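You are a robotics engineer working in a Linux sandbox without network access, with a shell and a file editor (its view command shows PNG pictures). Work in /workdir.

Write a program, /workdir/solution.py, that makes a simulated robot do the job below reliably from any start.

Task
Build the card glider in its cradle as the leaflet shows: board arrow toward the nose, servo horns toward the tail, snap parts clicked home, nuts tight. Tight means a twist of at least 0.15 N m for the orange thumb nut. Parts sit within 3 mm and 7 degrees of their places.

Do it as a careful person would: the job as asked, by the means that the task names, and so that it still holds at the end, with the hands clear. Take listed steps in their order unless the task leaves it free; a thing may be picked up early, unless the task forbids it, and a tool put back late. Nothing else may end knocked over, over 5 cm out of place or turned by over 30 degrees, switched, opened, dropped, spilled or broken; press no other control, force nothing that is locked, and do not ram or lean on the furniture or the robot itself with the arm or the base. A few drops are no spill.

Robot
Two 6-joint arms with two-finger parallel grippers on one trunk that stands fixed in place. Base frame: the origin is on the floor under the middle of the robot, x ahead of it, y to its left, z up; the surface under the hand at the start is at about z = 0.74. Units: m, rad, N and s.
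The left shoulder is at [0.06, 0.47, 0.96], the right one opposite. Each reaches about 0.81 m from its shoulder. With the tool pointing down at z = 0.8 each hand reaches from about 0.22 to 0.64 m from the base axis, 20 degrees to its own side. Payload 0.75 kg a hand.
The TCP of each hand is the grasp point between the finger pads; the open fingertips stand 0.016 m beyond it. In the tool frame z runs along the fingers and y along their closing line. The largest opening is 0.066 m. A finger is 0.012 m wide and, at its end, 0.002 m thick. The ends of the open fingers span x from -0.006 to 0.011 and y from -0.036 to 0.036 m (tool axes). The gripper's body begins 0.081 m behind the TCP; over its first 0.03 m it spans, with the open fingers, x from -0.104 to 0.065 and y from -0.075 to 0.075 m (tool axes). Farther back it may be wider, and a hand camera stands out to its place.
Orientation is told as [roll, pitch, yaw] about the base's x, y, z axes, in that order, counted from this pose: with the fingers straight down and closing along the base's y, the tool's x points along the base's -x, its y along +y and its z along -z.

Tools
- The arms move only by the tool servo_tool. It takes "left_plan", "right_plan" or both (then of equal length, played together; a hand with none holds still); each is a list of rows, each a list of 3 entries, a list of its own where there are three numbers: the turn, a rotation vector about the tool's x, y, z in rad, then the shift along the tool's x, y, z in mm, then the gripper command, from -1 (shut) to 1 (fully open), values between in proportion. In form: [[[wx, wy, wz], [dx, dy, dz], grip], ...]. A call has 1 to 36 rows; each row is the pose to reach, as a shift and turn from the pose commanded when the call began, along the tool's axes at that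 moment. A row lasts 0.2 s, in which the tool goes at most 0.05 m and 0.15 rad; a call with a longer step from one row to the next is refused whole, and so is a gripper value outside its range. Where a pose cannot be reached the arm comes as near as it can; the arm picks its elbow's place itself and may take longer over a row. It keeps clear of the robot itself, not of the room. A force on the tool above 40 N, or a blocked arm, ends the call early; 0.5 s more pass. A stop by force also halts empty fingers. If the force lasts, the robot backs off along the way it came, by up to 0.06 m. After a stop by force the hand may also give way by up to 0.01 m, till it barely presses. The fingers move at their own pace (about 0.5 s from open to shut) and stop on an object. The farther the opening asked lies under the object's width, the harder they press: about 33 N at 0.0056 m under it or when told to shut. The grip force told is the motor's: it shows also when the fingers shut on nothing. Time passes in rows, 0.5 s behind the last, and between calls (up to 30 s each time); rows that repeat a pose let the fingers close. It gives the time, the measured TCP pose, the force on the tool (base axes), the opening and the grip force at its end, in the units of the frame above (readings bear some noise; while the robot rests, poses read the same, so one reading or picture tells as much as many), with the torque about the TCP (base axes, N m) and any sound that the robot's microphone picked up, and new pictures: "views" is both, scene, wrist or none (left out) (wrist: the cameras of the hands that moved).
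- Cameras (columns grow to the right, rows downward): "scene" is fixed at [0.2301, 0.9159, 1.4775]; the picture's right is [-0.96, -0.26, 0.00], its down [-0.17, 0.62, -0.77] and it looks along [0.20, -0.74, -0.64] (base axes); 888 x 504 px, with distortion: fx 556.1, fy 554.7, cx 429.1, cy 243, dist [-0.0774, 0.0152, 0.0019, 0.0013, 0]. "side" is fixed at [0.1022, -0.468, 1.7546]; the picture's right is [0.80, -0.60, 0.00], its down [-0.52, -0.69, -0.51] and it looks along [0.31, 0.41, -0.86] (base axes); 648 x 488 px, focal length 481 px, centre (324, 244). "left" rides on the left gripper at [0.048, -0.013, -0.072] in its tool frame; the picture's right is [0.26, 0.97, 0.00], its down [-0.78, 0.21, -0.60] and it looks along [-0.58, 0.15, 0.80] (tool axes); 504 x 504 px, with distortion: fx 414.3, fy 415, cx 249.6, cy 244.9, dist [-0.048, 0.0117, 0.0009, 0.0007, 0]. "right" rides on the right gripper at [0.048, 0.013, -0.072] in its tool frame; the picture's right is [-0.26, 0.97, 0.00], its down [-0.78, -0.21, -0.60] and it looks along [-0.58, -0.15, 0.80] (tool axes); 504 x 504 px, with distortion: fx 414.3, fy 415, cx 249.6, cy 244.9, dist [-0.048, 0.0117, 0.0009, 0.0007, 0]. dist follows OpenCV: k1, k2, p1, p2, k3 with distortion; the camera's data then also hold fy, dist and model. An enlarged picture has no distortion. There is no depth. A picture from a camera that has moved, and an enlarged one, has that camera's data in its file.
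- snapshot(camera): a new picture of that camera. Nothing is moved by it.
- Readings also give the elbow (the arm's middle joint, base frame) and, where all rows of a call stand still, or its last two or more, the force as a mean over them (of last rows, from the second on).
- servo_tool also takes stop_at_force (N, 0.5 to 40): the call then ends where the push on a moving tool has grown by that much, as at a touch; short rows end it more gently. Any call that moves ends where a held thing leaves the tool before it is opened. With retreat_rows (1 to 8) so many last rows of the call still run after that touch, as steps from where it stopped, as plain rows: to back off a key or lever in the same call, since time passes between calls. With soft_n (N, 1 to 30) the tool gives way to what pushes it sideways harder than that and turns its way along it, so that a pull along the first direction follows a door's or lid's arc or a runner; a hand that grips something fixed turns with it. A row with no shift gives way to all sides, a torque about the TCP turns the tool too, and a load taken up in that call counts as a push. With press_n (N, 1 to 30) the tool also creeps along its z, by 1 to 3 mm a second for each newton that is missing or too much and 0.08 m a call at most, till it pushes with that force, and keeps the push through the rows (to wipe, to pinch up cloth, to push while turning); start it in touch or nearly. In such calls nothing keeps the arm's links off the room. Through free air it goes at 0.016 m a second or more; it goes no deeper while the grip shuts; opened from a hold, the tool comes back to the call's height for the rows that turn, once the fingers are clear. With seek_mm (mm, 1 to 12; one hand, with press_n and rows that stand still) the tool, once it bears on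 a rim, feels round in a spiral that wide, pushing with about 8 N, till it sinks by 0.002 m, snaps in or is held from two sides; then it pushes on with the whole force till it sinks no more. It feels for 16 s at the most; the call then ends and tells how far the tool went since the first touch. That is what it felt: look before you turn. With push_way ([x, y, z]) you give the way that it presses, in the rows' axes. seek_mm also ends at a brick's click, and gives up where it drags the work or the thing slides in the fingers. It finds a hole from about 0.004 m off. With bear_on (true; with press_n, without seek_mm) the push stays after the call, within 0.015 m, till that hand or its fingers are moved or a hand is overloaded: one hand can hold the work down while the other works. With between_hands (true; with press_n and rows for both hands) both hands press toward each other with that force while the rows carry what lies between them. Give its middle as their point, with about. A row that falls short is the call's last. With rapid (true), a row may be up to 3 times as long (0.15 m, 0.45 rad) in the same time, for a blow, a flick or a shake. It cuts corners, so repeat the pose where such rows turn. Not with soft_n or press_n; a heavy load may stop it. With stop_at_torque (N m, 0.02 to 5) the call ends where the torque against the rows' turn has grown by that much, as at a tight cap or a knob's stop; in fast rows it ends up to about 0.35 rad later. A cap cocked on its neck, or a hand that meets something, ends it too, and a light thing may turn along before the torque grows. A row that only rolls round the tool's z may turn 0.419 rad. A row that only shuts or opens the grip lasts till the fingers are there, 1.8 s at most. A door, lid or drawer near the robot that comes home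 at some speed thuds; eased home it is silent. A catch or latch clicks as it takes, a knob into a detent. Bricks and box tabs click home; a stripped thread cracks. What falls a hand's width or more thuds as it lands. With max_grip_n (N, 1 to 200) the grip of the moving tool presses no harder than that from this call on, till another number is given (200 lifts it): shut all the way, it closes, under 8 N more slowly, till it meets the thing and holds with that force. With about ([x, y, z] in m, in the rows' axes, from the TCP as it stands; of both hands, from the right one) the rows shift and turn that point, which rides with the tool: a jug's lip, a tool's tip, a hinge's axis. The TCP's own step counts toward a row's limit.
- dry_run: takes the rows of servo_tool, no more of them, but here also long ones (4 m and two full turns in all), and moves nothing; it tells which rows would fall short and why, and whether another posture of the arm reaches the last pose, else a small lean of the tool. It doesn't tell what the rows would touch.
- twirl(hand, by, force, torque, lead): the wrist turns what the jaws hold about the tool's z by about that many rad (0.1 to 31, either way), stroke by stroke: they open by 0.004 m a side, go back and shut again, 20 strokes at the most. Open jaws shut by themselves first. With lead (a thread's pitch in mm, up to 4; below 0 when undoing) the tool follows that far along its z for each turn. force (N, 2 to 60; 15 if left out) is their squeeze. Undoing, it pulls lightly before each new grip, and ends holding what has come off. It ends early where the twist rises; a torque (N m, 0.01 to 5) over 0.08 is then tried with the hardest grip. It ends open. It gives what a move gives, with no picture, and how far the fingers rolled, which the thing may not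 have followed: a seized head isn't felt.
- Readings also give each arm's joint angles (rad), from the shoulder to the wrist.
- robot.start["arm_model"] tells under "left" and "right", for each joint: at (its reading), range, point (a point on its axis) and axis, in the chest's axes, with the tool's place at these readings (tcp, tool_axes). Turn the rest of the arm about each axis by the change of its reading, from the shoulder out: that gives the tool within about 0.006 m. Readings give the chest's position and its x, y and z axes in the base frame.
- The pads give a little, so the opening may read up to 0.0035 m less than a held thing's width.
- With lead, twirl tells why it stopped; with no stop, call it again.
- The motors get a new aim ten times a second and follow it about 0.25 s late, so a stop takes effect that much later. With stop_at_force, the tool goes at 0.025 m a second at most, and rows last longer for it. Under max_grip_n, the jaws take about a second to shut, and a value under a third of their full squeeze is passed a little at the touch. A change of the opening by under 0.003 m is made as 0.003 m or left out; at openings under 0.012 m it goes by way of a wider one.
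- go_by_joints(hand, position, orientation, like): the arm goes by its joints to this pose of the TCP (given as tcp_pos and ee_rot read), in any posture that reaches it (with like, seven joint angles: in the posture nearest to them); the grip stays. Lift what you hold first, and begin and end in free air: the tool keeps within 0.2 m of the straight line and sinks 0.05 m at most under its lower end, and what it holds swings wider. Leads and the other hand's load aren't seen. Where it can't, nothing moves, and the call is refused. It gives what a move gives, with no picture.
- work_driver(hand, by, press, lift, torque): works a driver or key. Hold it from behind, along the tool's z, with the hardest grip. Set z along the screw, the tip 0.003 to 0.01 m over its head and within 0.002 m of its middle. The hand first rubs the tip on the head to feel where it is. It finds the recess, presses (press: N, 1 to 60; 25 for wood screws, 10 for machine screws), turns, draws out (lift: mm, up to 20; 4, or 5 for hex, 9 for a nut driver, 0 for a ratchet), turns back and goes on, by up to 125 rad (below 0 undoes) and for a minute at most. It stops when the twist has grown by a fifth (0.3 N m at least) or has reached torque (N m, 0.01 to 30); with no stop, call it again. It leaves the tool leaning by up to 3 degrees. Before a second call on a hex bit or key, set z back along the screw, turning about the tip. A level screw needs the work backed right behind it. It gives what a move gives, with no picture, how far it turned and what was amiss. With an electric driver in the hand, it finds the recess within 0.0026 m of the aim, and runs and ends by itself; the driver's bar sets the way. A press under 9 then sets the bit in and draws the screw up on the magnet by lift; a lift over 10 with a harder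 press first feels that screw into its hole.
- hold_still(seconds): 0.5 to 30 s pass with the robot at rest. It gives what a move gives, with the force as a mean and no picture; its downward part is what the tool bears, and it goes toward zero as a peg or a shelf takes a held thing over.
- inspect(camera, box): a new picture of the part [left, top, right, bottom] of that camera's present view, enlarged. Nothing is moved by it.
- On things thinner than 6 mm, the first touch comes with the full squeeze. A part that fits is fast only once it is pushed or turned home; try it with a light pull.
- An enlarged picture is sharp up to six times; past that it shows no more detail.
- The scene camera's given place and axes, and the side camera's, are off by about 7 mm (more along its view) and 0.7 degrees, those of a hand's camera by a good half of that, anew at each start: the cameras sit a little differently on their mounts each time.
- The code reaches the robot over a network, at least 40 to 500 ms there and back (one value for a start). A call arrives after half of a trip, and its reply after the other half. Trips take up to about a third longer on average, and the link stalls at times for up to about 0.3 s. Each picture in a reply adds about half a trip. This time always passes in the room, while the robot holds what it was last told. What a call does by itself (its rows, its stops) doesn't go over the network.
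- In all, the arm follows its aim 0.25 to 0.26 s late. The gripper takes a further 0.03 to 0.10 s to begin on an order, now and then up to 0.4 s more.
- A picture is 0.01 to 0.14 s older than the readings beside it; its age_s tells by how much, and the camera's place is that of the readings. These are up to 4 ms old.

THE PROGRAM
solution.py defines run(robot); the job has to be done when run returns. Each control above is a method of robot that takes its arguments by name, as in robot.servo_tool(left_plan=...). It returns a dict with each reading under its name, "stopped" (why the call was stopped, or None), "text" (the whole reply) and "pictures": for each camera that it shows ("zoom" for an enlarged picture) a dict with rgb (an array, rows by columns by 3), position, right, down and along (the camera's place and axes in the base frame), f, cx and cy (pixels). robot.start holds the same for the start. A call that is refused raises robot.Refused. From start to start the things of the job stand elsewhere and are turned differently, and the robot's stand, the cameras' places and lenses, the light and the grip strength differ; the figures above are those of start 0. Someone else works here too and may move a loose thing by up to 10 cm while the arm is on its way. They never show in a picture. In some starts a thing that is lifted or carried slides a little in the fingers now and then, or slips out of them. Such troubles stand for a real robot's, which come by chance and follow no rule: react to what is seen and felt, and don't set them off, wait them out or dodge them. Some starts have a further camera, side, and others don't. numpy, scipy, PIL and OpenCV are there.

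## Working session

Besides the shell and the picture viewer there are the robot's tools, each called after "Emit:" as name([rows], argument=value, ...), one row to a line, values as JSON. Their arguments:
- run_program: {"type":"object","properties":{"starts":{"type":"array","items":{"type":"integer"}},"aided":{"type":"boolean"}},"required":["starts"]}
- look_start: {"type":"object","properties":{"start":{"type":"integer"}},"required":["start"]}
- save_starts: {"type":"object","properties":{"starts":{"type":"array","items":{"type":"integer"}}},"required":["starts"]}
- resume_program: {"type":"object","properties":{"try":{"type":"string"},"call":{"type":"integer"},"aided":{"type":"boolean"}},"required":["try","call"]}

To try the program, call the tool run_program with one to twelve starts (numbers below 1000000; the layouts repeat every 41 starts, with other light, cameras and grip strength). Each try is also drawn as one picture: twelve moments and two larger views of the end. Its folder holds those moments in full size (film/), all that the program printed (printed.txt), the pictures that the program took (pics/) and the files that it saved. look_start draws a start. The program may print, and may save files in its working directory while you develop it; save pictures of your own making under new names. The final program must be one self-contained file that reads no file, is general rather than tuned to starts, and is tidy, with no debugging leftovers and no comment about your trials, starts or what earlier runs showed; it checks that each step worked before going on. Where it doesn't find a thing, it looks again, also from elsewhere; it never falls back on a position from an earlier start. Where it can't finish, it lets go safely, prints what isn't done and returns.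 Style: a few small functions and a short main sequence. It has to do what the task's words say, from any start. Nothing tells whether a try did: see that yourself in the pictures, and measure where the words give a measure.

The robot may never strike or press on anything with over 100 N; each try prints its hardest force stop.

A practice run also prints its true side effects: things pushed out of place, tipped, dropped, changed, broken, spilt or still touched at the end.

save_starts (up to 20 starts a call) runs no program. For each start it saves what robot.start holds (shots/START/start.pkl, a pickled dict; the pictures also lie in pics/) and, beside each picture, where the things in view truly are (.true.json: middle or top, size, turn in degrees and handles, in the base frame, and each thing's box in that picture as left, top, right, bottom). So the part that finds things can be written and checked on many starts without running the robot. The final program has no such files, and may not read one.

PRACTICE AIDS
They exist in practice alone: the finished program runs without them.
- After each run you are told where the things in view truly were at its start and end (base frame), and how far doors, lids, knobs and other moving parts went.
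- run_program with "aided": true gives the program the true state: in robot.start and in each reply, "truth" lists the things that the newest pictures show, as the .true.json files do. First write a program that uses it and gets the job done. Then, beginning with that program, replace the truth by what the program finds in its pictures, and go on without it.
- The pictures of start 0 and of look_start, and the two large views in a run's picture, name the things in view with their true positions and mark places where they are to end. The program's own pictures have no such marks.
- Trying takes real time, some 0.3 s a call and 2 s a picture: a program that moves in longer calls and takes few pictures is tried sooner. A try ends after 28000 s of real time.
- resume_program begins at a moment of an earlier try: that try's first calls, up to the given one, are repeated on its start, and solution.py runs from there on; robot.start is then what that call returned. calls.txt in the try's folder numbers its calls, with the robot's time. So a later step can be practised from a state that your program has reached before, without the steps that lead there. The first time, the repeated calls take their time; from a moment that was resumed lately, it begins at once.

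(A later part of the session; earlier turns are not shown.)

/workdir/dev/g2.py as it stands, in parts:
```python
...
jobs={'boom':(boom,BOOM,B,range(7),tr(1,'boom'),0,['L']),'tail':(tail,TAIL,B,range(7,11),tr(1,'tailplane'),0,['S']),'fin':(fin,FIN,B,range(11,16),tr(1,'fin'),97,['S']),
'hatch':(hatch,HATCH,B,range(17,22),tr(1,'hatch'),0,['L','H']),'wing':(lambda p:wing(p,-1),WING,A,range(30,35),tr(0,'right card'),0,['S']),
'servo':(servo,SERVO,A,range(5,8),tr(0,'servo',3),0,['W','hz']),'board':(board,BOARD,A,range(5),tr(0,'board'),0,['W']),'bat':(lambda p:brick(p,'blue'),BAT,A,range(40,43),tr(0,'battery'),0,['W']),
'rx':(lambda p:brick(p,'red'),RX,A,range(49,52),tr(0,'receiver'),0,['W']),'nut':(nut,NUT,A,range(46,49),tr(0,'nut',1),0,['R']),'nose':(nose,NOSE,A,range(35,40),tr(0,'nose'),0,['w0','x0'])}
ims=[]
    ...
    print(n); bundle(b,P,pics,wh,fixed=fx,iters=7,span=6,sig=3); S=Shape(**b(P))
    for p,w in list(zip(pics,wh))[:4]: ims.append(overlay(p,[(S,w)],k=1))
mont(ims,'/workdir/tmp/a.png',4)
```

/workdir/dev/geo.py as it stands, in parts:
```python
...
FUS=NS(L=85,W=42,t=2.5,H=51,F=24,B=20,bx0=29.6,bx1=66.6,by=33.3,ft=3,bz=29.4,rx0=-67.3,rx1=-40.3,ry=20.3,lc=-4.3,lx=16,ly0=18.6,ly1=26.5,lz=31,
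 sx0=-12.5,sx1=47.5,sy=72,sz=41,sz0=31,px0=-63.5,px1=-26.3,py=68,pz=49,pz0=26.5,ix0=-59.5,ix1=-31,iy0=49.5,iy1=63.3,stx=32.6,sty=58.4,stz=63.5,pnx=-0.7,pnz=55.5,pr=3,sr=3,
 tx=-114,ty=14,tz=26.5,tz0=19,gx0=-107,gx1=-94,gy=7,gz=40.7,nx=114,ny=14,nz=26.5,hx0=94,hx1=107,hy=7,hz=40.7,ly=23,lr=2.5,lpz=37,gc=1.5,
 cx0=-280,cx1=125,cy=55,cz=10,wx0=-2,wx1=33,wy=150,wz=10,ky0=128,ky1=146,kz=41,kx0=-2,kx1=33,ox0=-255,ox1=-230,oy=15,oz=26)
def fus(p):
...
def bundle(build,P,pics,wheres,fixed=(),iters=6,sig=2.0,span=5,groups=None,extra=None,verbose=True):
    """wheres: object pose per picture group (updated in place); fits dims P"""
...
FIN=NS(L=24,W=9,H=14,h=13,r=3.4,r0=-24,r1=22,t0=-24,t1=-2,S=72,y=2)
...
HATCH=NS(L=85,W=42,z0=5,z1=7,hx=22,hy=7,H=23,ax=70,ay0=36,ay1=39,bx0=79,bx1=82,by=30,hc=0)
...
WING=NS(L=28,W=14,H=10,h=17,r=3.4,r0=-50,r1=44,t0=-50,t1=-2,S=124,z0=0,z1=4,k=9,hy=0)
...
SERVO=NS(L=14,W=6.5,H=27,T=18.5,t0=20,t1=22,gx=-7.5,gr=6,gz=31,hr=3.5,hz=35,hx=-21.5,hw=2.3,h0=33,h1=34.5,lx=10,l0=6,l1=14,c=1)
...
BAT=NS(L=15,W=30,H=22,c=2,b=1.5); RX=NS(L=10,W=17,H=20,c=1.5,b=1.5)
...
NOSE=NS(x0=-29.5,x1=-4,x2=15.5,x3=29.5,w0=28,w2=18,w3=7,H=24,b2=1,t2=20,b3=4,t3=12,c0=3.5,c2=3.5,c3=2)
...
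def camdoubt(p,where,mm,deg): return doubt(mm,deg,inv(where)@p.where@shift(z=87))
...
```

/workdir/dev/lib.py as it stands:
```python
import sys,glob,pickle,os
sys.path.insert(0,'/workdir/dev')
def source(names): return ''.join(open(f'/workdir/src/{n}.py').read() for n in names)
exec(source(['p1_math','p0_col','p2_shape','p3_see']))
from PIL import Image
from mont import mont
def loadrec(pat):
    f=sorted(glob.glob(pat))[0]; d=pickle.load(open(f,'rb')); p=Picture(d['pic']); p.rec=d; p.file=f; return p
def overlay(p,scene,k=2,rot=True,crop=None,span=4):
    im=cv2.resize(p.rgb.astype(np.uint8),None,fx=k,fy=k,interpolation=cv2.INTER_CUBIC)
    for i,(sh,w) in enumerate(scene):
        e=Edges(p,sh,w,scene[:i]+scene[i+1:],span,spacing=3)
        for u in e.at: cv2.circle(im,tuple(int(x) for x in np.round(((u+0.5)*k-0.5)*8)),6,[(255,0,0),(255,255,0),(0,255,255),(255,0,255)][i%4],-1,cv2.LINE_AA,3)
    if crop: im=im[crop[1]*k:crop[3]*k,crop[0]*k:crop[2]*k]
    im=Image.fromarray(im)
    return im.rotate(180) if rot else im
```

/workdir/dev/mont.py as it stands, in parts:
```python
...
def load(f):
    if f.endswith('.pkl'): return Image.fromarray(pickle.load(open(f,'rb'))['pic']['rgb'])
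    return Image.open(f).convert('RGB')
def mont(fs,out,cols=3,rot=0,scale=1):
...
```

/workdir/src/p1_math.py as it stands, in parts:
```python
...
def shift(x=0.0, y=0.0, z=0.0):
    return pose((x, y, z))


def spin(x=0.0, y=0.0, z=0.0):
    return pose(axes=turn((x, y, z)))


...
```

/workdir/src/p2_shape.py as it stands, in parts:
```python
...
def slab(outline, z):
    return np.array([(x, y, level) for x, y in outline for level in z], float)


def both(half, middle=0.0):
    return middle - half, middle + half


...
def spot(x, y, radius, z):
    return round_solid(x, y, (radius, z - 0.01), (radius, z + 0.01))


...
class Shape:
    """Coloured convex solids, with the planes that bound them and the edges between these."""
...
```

View /workdir/tmp/b.png

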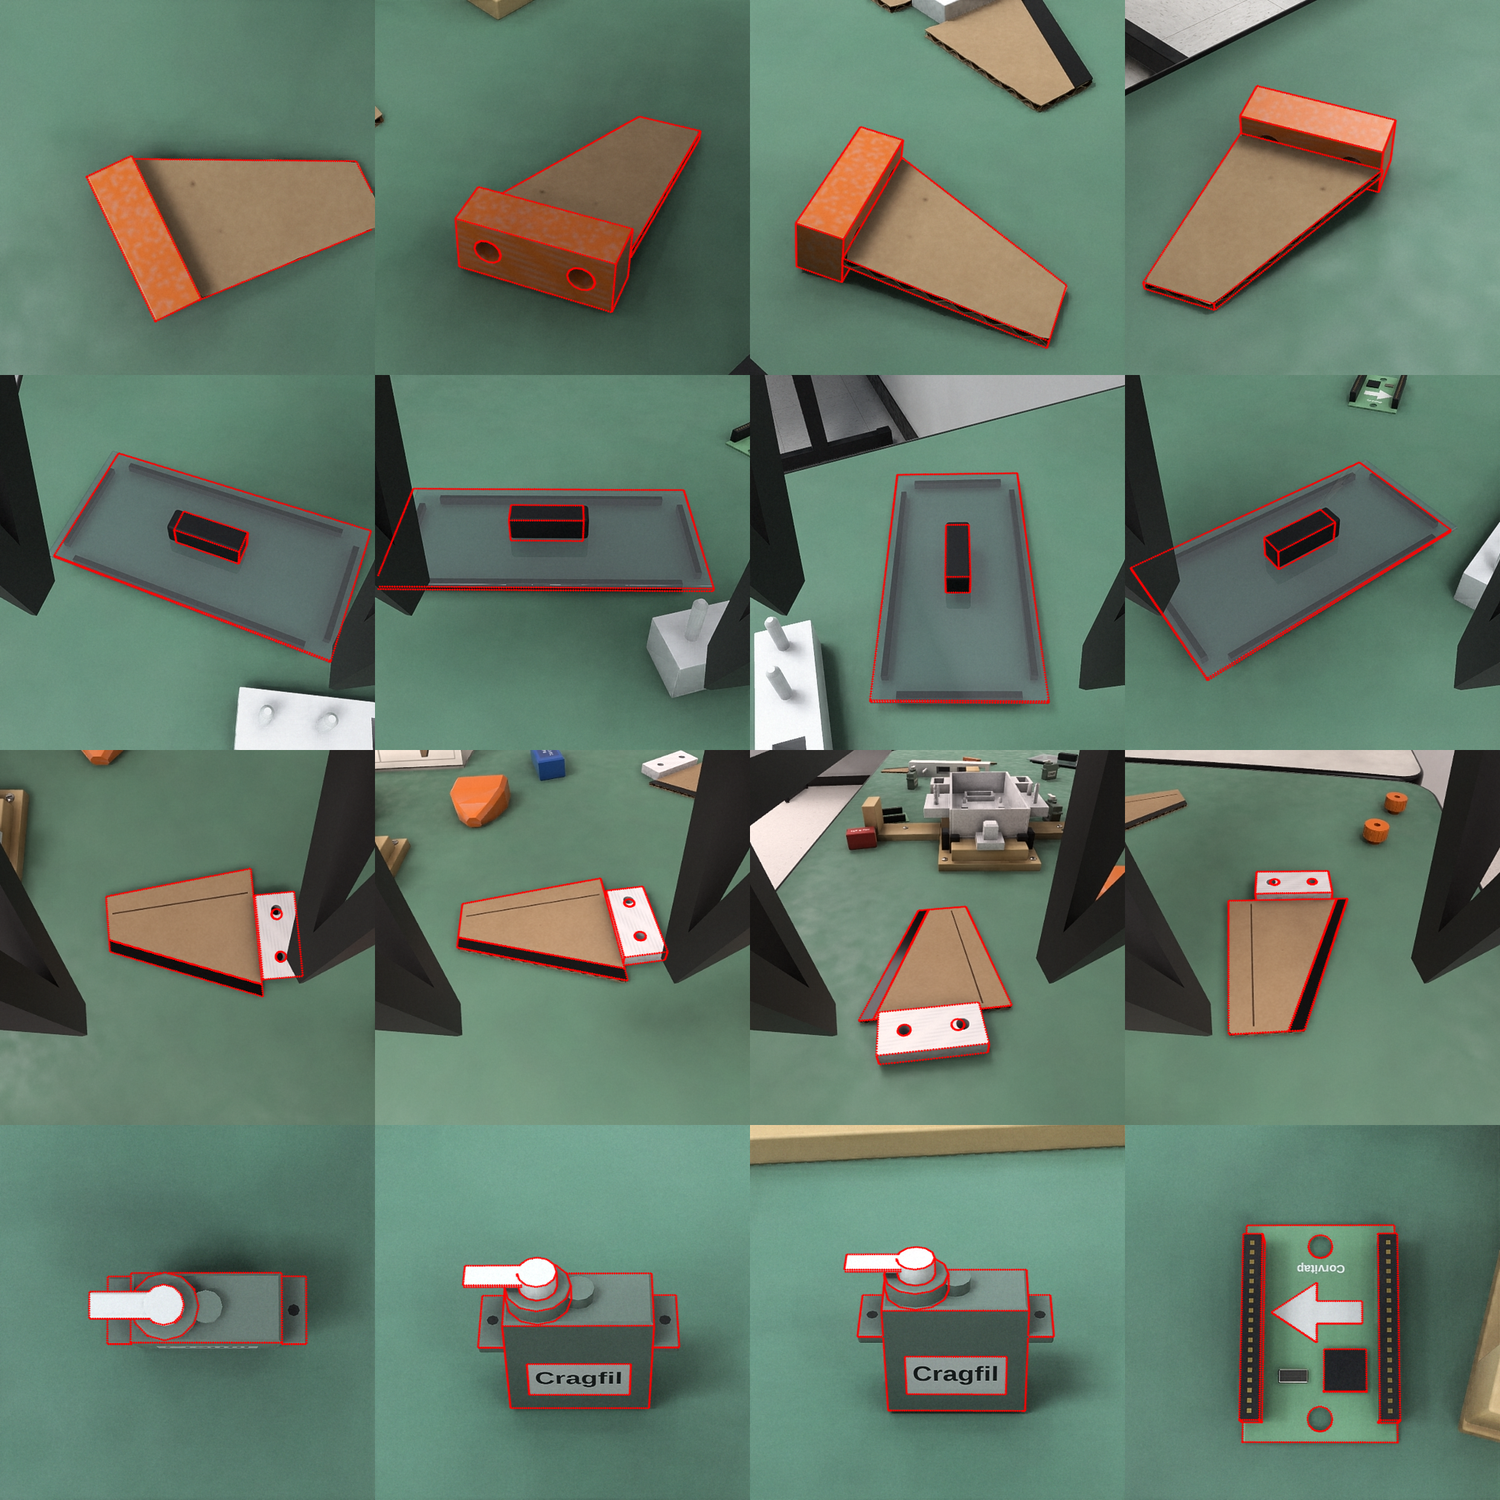

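View /workdir/tmp/c.png

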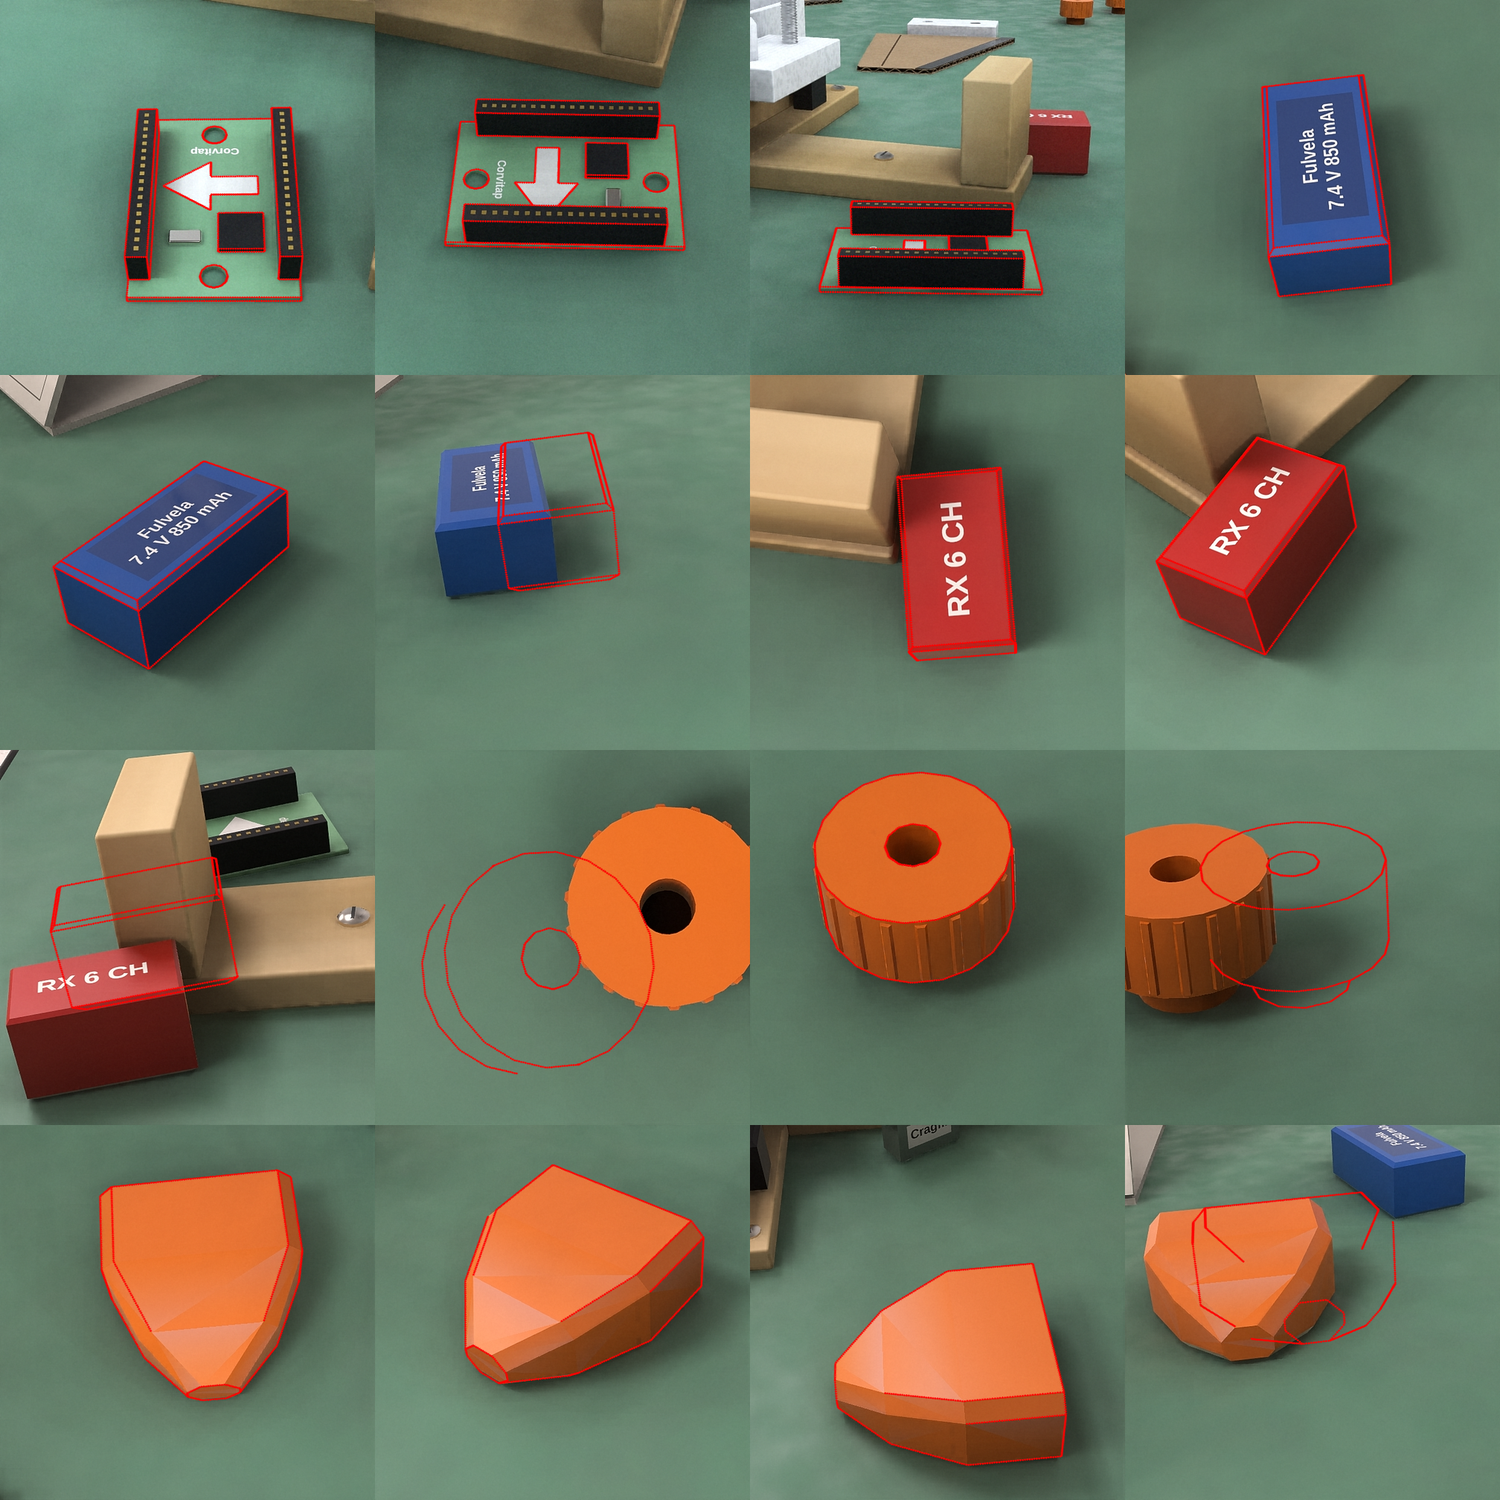

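```bash
cd /workdir/dev; cat >> geo.py <<'E'
FIN.update(r0=-22,r=3.8)
HATCH.update(hx=22,hy=7,z0=5,z1=7.0)
WING.update(L=30,r=3.7,r0=-51,r1=43,t0=-41,t1=1,z1=3,h=17,hx=-2)
def wing(p,side=1):
    d=dict(white=[box(both(p.L),both(p.W),(0,p.H))],hole=[spot(s*p.h+p.hx,p.hy,p.r,p.H) for s in (1,-1)],
      card=[slab([(p.r0,p.W),(p.r1-p.k,p.W),(p.t1-p.k,p.S),(p.t0,p.S)],(p.z0,p.z1))],black=[slab([(p.r1,p.W),(p.r1-p.k,p.W),(p.t1-p.k,p.S),(p.t1,p.S)],(p.z0,p.z1))])
    return {k:[s*(1,side,1) for s in v] for k,v in d.items()}
SERVO.update(T=19,t0=19,t1=21,gr=6.2,hr=3.6,hx=-21,hw=2.5,l0=5.5,l1=15.5)
BAT.update(c=1.5); RX.update(c=0.8)
NOSE.update(x1=-4.5,w2=19,t2=19,b2=0.2,b3=2,t3=12,c0=4,c2=4,c3=3.5,d0=2,d2=2,d3=2)
def nose(p):
    ring=lambda x,w,b,t,c,d: np.vstack([box((x,),both(w),(b+d,t-c)),box((x,),both(w-c),(t,)),box((x,),both(w-d),(b,))])
    r=[ring(p.x0,p.w0,0,p.H,p.c0,p.d0),ring(p.x1,p.w0,0,p.H,p.c0,p.d0),ring(p.x2,p.w2,p.b2,p.t2,p.c2,p.d2),ring(p.x3,p.w3,p.b3,p.t3,p.c3,p.d3)]
    return dict(orange=[np.vstack(r)])
def widefit(p,S,M,r=(-14,-7,0,7,14),others=[]):
    k=p.focal[0]/414; best=None
    for a in r:
        for b in r:
            M1=shift(*(p.where[:3,0]*a+p.where[:3,1]*b))@M
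            f=Fit([(p,others)],S,M1,camdoubt(p,M,3,1.5),(int(10*k),int(5*k),4))
            if best is None or f.score>best.score: best=f
    return best
E
sed -i "s/f=Fit(.*/f=widefit(p,S,M)/; s/\['w0','x0'\]/['w0','x0','H']/; s/for p,w in list(zip(pics,wh))\[:4\]/for p,w in list(zip(pics,wh))[-2:]/; s/'battery'),0,\['W'\]/'battery'),0,['W','H']/; s/'receiver'),0,\['W'\]/'receiver'),0,['W','H']/; s/\['R'\]/['R','H']/; s/'right card'),0,\['S'\]/'right card'),0,['S','z0']/" g2.py
python3 g2.py hatch wing bat rx nut nose; cat > g3.py <<'E'
from geo import *
FUS.update(wx0=-3,wx1=37,kx0=-3,kx1=37,kz=42,cx1=115,cx0=-275,ox0=-262,ox1=-222,oy=12)
pics=[loadrec('/workdir/runs/005_start0/rec%03d*'%i) for i in range(21)]; groups=[i//3 for i in range(21)]
wh=pickle.load(open('/workdir/tmp/wh.pkl','rb')); S=Shape(**fus(FUS))
for i in range(22,34):
    p=loadrec('/workdir/runs/007_start1/rec%03d*'%i)
    if 'Z_' in p.file: pics.append(p); groups.append(groups[-1]); continue
    f=widefit(p,S,shift(425,-25,740)@spin(z=-np.pi/2),r=(-20,-10,0,10,20)); print(i,round(f.score,2),f.where[:3,3].round(1))
    pics.append(p); groups.append(len(wh)); wh.append(f.where)
bundle(fus,FUS,pics,wh,fixed=['L'],iters=8,span=6,sig=3,groups=groups)
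pickle.dump((dict(FUS),wh,groups,[p.file for p in pics]),open('/workdir/tmp/fus.pkl','wb'))
S=Shape(**fus(FUS))
mont([overlay(pics[i],[(S,wh[groups[i]])],k=1) for i in (21,22,23,24,25,27,29,31)],'/workdir/tmp/b.png',4)
E
python3 g3.py
```

```text
0.6 0.53 0.57 0.46 0.54 hatch
score 0.574 2651 W=41.63,z0=4.77,z1=6.53,hx=21.39,hy=6.87,ax=70.00?,ay0=36.00?,ay1=39.00?,bx0=79.00?,bx1=82.00?,by=30.00?,hc=0.77
0.79 0.77 0.81 0.8 0.67 wing
score 0.873 2257 L=29.92,W=13.90,H=9.22,h=16.50,r=3.63,r0=-51.20,r1=42.80,t0=-41.21,t1=0.77,z1=2.46,k=8.93,hy=-0.02,hx=-1.47
0.67 0.81 0.16 bat
score 0.581 1498 L=15.00,c=1.52,b=1.34
0.69 0.72 0.75 rx
score 0.731 1528 L=9.98,c=0.81,b=1.55
0.43 0.49 0.56 nut
score 0.733 1081 r=7.02,z=6.04,h=3.38
0.79 0.84 0.92 0.15 0.73 nose
score 0.719 2025 x1=-4.53,x2=15.54,x3=29.57,w2=18.98,w3=7.09,b2=2.20,t2=18.99,b3=2.03,t3=11.96,c0=4.01,c2=3.92,c3=4.09,d0=1.91,d2=-0.33,d3=2.21
22 0.49 [411.1 -18.6 736. ]
23 0.39 [413.9 -28.  749.3]
24 0.27 [423.1 -26.2 747.8]
25 0.29 [408.3  -9.4 757.8]
26 0.26 [408.7  -8.7 751.2]
28 0.17 [414.5  -5.1 749.3]
30 0.23 [403.3 -21.2 747.7]
32 0.18 [417.2 -28.9 735.5]
score 0.592 62761 W=41.95,t=2.86,H=52.91,F=24.20,B=21.57,bx0=29.56,bx1=66.35,by=33.33,ft=2.77,bz=30.99,rx0=-67.44,rx1=-40.70,ry=20.36,lc=-4.03,lx=15.90,ly0=19.12,ly1=26.86,lz=32.99,sx0=-11.96,sx1=47.92,sy=71.97,sz=42.95,sz0=32.57,px0=-63.94,px1=-26.14,py=67.88,pz=51.13,pz0=29.46,ix0=-59.34,ix1=-30.66,iy0=50.13,iy1=63.80,stx=32.97,sty=58.04,stz=65.24,pnx=0.01,pnz=57.30,pr=2.96,sr=3.02,tx=-114.15,ty=14.02,tz=28.84,tz0=21.50,gx0=-108.14,gx1=-94.02,gy=7.04,gz=43.28,nx=116.92,ny=12.59,nz=25.75,hx0=93.74,hx1=108.08,hy=7.05,hz=43.27,ly=23.03,lr=2.37,lpz=40.29,gc=-0.02,cx0=-262.46,cx1=117.92,cy=53.95,cz=7.47,wx0=-4.93,wx1=38.77,wy=150.00,wz=7.79,ky0=132.52,ky1=148.12,kz=42.56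,kx0=-4.91,kx1=34.77,ox0=-246.21,ox1=-206.99,oy=11.41,oz=28.35
```

View /workdir/tmp/b.png

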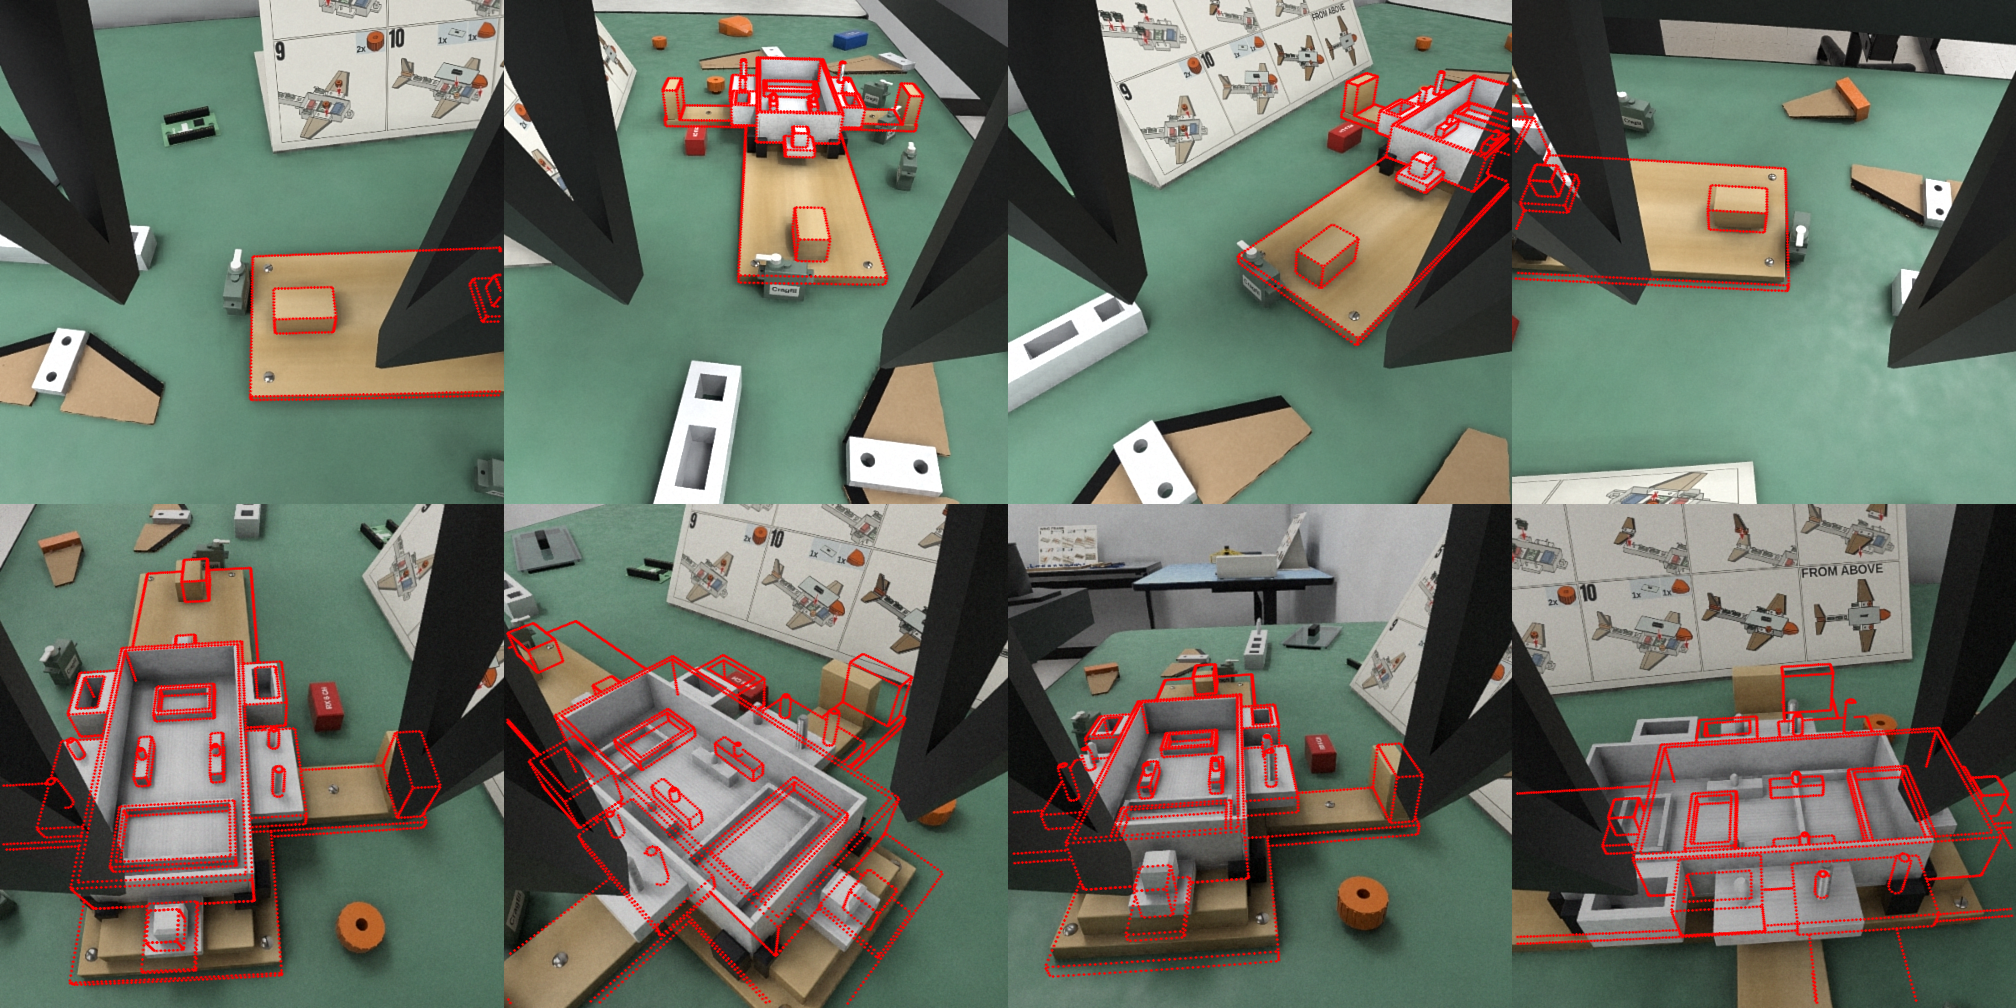

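```bash
cd /workdir; ls; ls src dev runs; wc -l src/* dev/*.py; cat src/p0_col.py src/p1_math.py src/p2_shape.py
```

```text
dev
pics
runs
shots
solution.py
src
start0
tmp
dev:
__pycache__
ba0.py
base.py
cam.py
drv.py
g1.py
g2.py
g3.py
geo.py
lib.py
mont.py

runs:
003_start0
004_start0
005_start0
006_start0
007_start1

src:
p0_col.py
p1_math.py
p2_shape.py
p3_see.py
p4_kin.py
    7 src/p0_col.py
   67 src/p1_math.py
  101 src/p2_shape.py
  124 src/p3_see.py
   27 src/p4_kin.py
   30 dev/ba0.py
   50 dev/base.py
   17 dev/cam.py
   52 dev/drv.py
    8 dev/g1.py
   25 dev/g2.py
   13 dev/g3.py
  114 dev/geo.py
   16 dev/lib.py
   16 dev/mont.py
  667 total
PALETTE = {
    'table': (80, 125, 100), 'white': (200, 200, 205), 'wood': (170, 135, 85), 'card': (165, 125, 90),
    'orange': (225, 105, 35), 'red': (150, 30, 35), 'blue': (30, 60, 130), 'black': (25, 25, 27),
    'pcb': (115, 170, 130), 'grey': (78, 95, 88), 'glass': (70, 98, 95), 'steel': (150, 150, 155),
    'hole': (70, 75, 70), 'label': (150, 160, 155), 'finger': (35, 35, 35)}
COLOUR_INDEX = {name: i for i, name in enumerate(PALETTE)}
COLOURS = np.array(list(PALETTE.values()), float)
import itertools

import cv2
import numpy as np
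from numpy.linalg import inv, norm
from scipy.spatial import ConvexHull
from scipy.spatial.transform import Rotation

# ---------------------------------------------------------------- poses (mm, rad)

DEG = np.pi / 180


def turn(vector):
    return cv2.Rodrigues(np.array(vector, float))[0]


def turn_vector(matrix):
    return Rotation.from_matrix(matrix).as_rotvec()


def pose(place=(0, 0, 0), axes=np.eye(3)):
    matrix = np.eye(4)
    matrix[:3, :3], matrix[:3, 3] = axes, place
    return matrix


def shift(x=0.0, y=0.0, z=0.0):
    return pose((x, y, z))


def spin(x=0.0, y=0.0, z=0.0):
    return pose(axes=turn((x, y, z)))


def nudge(six):
    """The pose for a shift (first three numbers) and a rotation vector (last three)."""
    return pose(six[:3], turn(six[3:]))


def gap(start, end):
    """The six numbers with which start @ nudge(...) gives end."""
    step = inv(start) @ end
    return np.r_[step[:3, 3], turn_vector(step[:3, :3])]


def carry(matrix, points):
    return np.asarray(points, float) @ matrix[:3, :3].T + matrix[:3, 3]


def unit(vectors):
    return vectors / np.maximum(norm(vectors, axis=-1, keepdims=True), 1e-9)


def adjoint(matrix):
    """Turns a small nudge told in the frame `matrix` into the same nudge told in its parent frame."""
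    result = np.kron(np.eye(2), matrix[:3, :3])
    result[:3, 3:] = np.cross(matrix[:3, 3], matrix[:3, :3].T).T
    return result


def doubt(mm, degrees, frame=np.eye(4)):
    """Covariance of a nudge whose spread is given along and about the axes of `frame`."""
    root = adjoint(frame) * np.r_[np.ones(3) * mm, np.ones(3) * np.array(degrees) * DEG]
    return root @ root.T


# ---------------------------------------------------------------- shapes made of convex solids


def box(x, y, z):
    return np.array(list(itertools.product(x, y, z)), float)


def slab(outline, z):
    return np.array([(x, y, level) for x, y in outline for level in z], float)


def both(half, middle=0.0):
    return middle - half, middle + half


def round_solid(x, y, *rings, sides=12):
    """A solid of revolution about an upright axis, from (radius, height) rings."""
    angles = np.arange(sides) * 2 * np.pi / sides
    return np.array([(x + r * np.cos(a), y + r * np.sin(a), z) for r, z in rings for a in angles])


def spot(x, y, radius, z):
    return round_solid(x, y, (radius, z - 0.01), (radius, z + 0.01))


def frame(x, y, inner_x, inner_y, z):
    """Four walls round a rectangular opening."""
    return [box((x[0], inner_x[0]), y, z), box((inner_x[1], x[1]), y, z),
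            box(inner_x, (y[0], inner_y[0]), z), box(inner_x, (inner_y[1], y[1]), z)]


def mirrored(*solids):
    return [solid * (1, side, 1) for solid in solids for side in (1, -1)]


class Shape:
    """Coloured convex solids, with the planes that bound them and the edges between these."""

    def __init__(self, **solids_by_colour):
        self.solids = [solid for group in solids_by_colour.values() for solid in group]
        colours = [COLOUR_INDEX[name] for name, group in solids_by_colour.items() for _ in group]
        self.corners = np.vstack(self.solids)
        planes, edges, first, offset = [], [], [], 0
        for solid in self.solids:
            hull = ConvexHull(solid)
            face = np.argmax(hull.equations[:, :3] @ hull.equations[:, :3].T > 0.99999, axis=1)
            kept, face = np.unique(face, return_inverse=True)
            first.append(len(planes))
            for i, j in zip(*np.nonzero(face[hull.neighbors] > face[:, None])):
                ends = np.delete(hull.simplices[i], j) + offset
                edges.append([*ends, face[i] + first[-1], face[hull.neighbors[i, j]] + first[-1]])
            planes += list(hull.equations[kept])
            offset += len(solid)
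        self.planes, self.edges, self.first = np.array(planes), np.array(edges), np.array(first)
        self.colours = np.repeat(colours, np.diff(first + [len(planes)]))
        self.middle = (self.corners.min(0) + self.corners.max(0)) / 2
        self.radius = norm(self.corners - self.middle, axis=1).max()

    def hit(self, eye, rays):
        """For unit rays from eye: the distance to the shape (inf for a miss) and the plane met."""
        distance, plane = np.full(len(rays), np.inf), np.zeros(len(rays), int)
        near = np.nonzero(norm(np.cross(rays, self.middle - eye), axis=1) < self.radius)[0]
        height = self.planes[:, :3] @ eye + self.planes[:, 3]
        for start, end in zip(self.first, [*self.first[1:], len(self.planes)]):
            slope = self.planes[start:end, :3] @ rays[near].T + 1e-12
            reach = -height[start:end, None] / slope
            entry = np.where(slope < 0, reach, -np.inf)
            inside, leave = entry.max(0), np.where(slope > 0, reach, np.inf).min(0)
            met = (inside < leave) & (inside > 0) & (inside < distance[near])
            distance[near[met]], plane[near[met]] = inside[met], start + entry[:, met].argmax(0)
        return distance, plane

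    def clearance(self, points):
        """About how far each point lies outside the shape."""
        heights = self.planes[:, :3] @ points.T + self.planes[:, 3:]
        return np.maximum.reduceat(heights, self.first).min(0)

    def edge_samples(self, eye, spacing):
        """Edge numbers and fractions along them, for the creases and outlines that face the eye."""
        facing = self.planes[:, :3] @ eye + self.planes[:, 3] > 0
        a, b = self.edges[:, 2], self.edges[:, 3]
        sharp = (self.planes[a, :3] * self.planes[b, :3]).sum(1) < 0.75
        length = norm(self.corners[self.edges[:, 0]] - self.corners[self.edges[:, 1]], axis=1)
        shown = (facing[a] != facing[b]) | (sharp & facing[a])
        counts = np.where(shown & (length > 0.5), np.ceil(length / spacing), 0).astype(int)
        edge = np.repeat(np.arange(len(counts)), counts)
        return edge, (np.arange(len(edge)) - np.repeat(np.cumsum(counts) - counts, counts) + 0.5) / counts[edge]


def trace(scene, eye, rays):
    """Distance, colour number and surface normal of what each ray meets among (shape, pose) pairs."""
    distance, colour = np.full(len(rays), 1e5), np.zeros(len(rays), int)
    normal = np.tile((0.0, 0.0, 1.0), (len(rays), 1))
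    for shape, where in scene:
        reach, plane = shape.hit(carry(inv(where), eye), rays @ where[:3, :3])
        met = reach < distance
        distance[met], colour[met] = reach[met], shape.colours[plane[met]]
        normal[met] = shape.planes[plane[met], :3] @ where[:3, :3].T
    return distance, colour, normal
```

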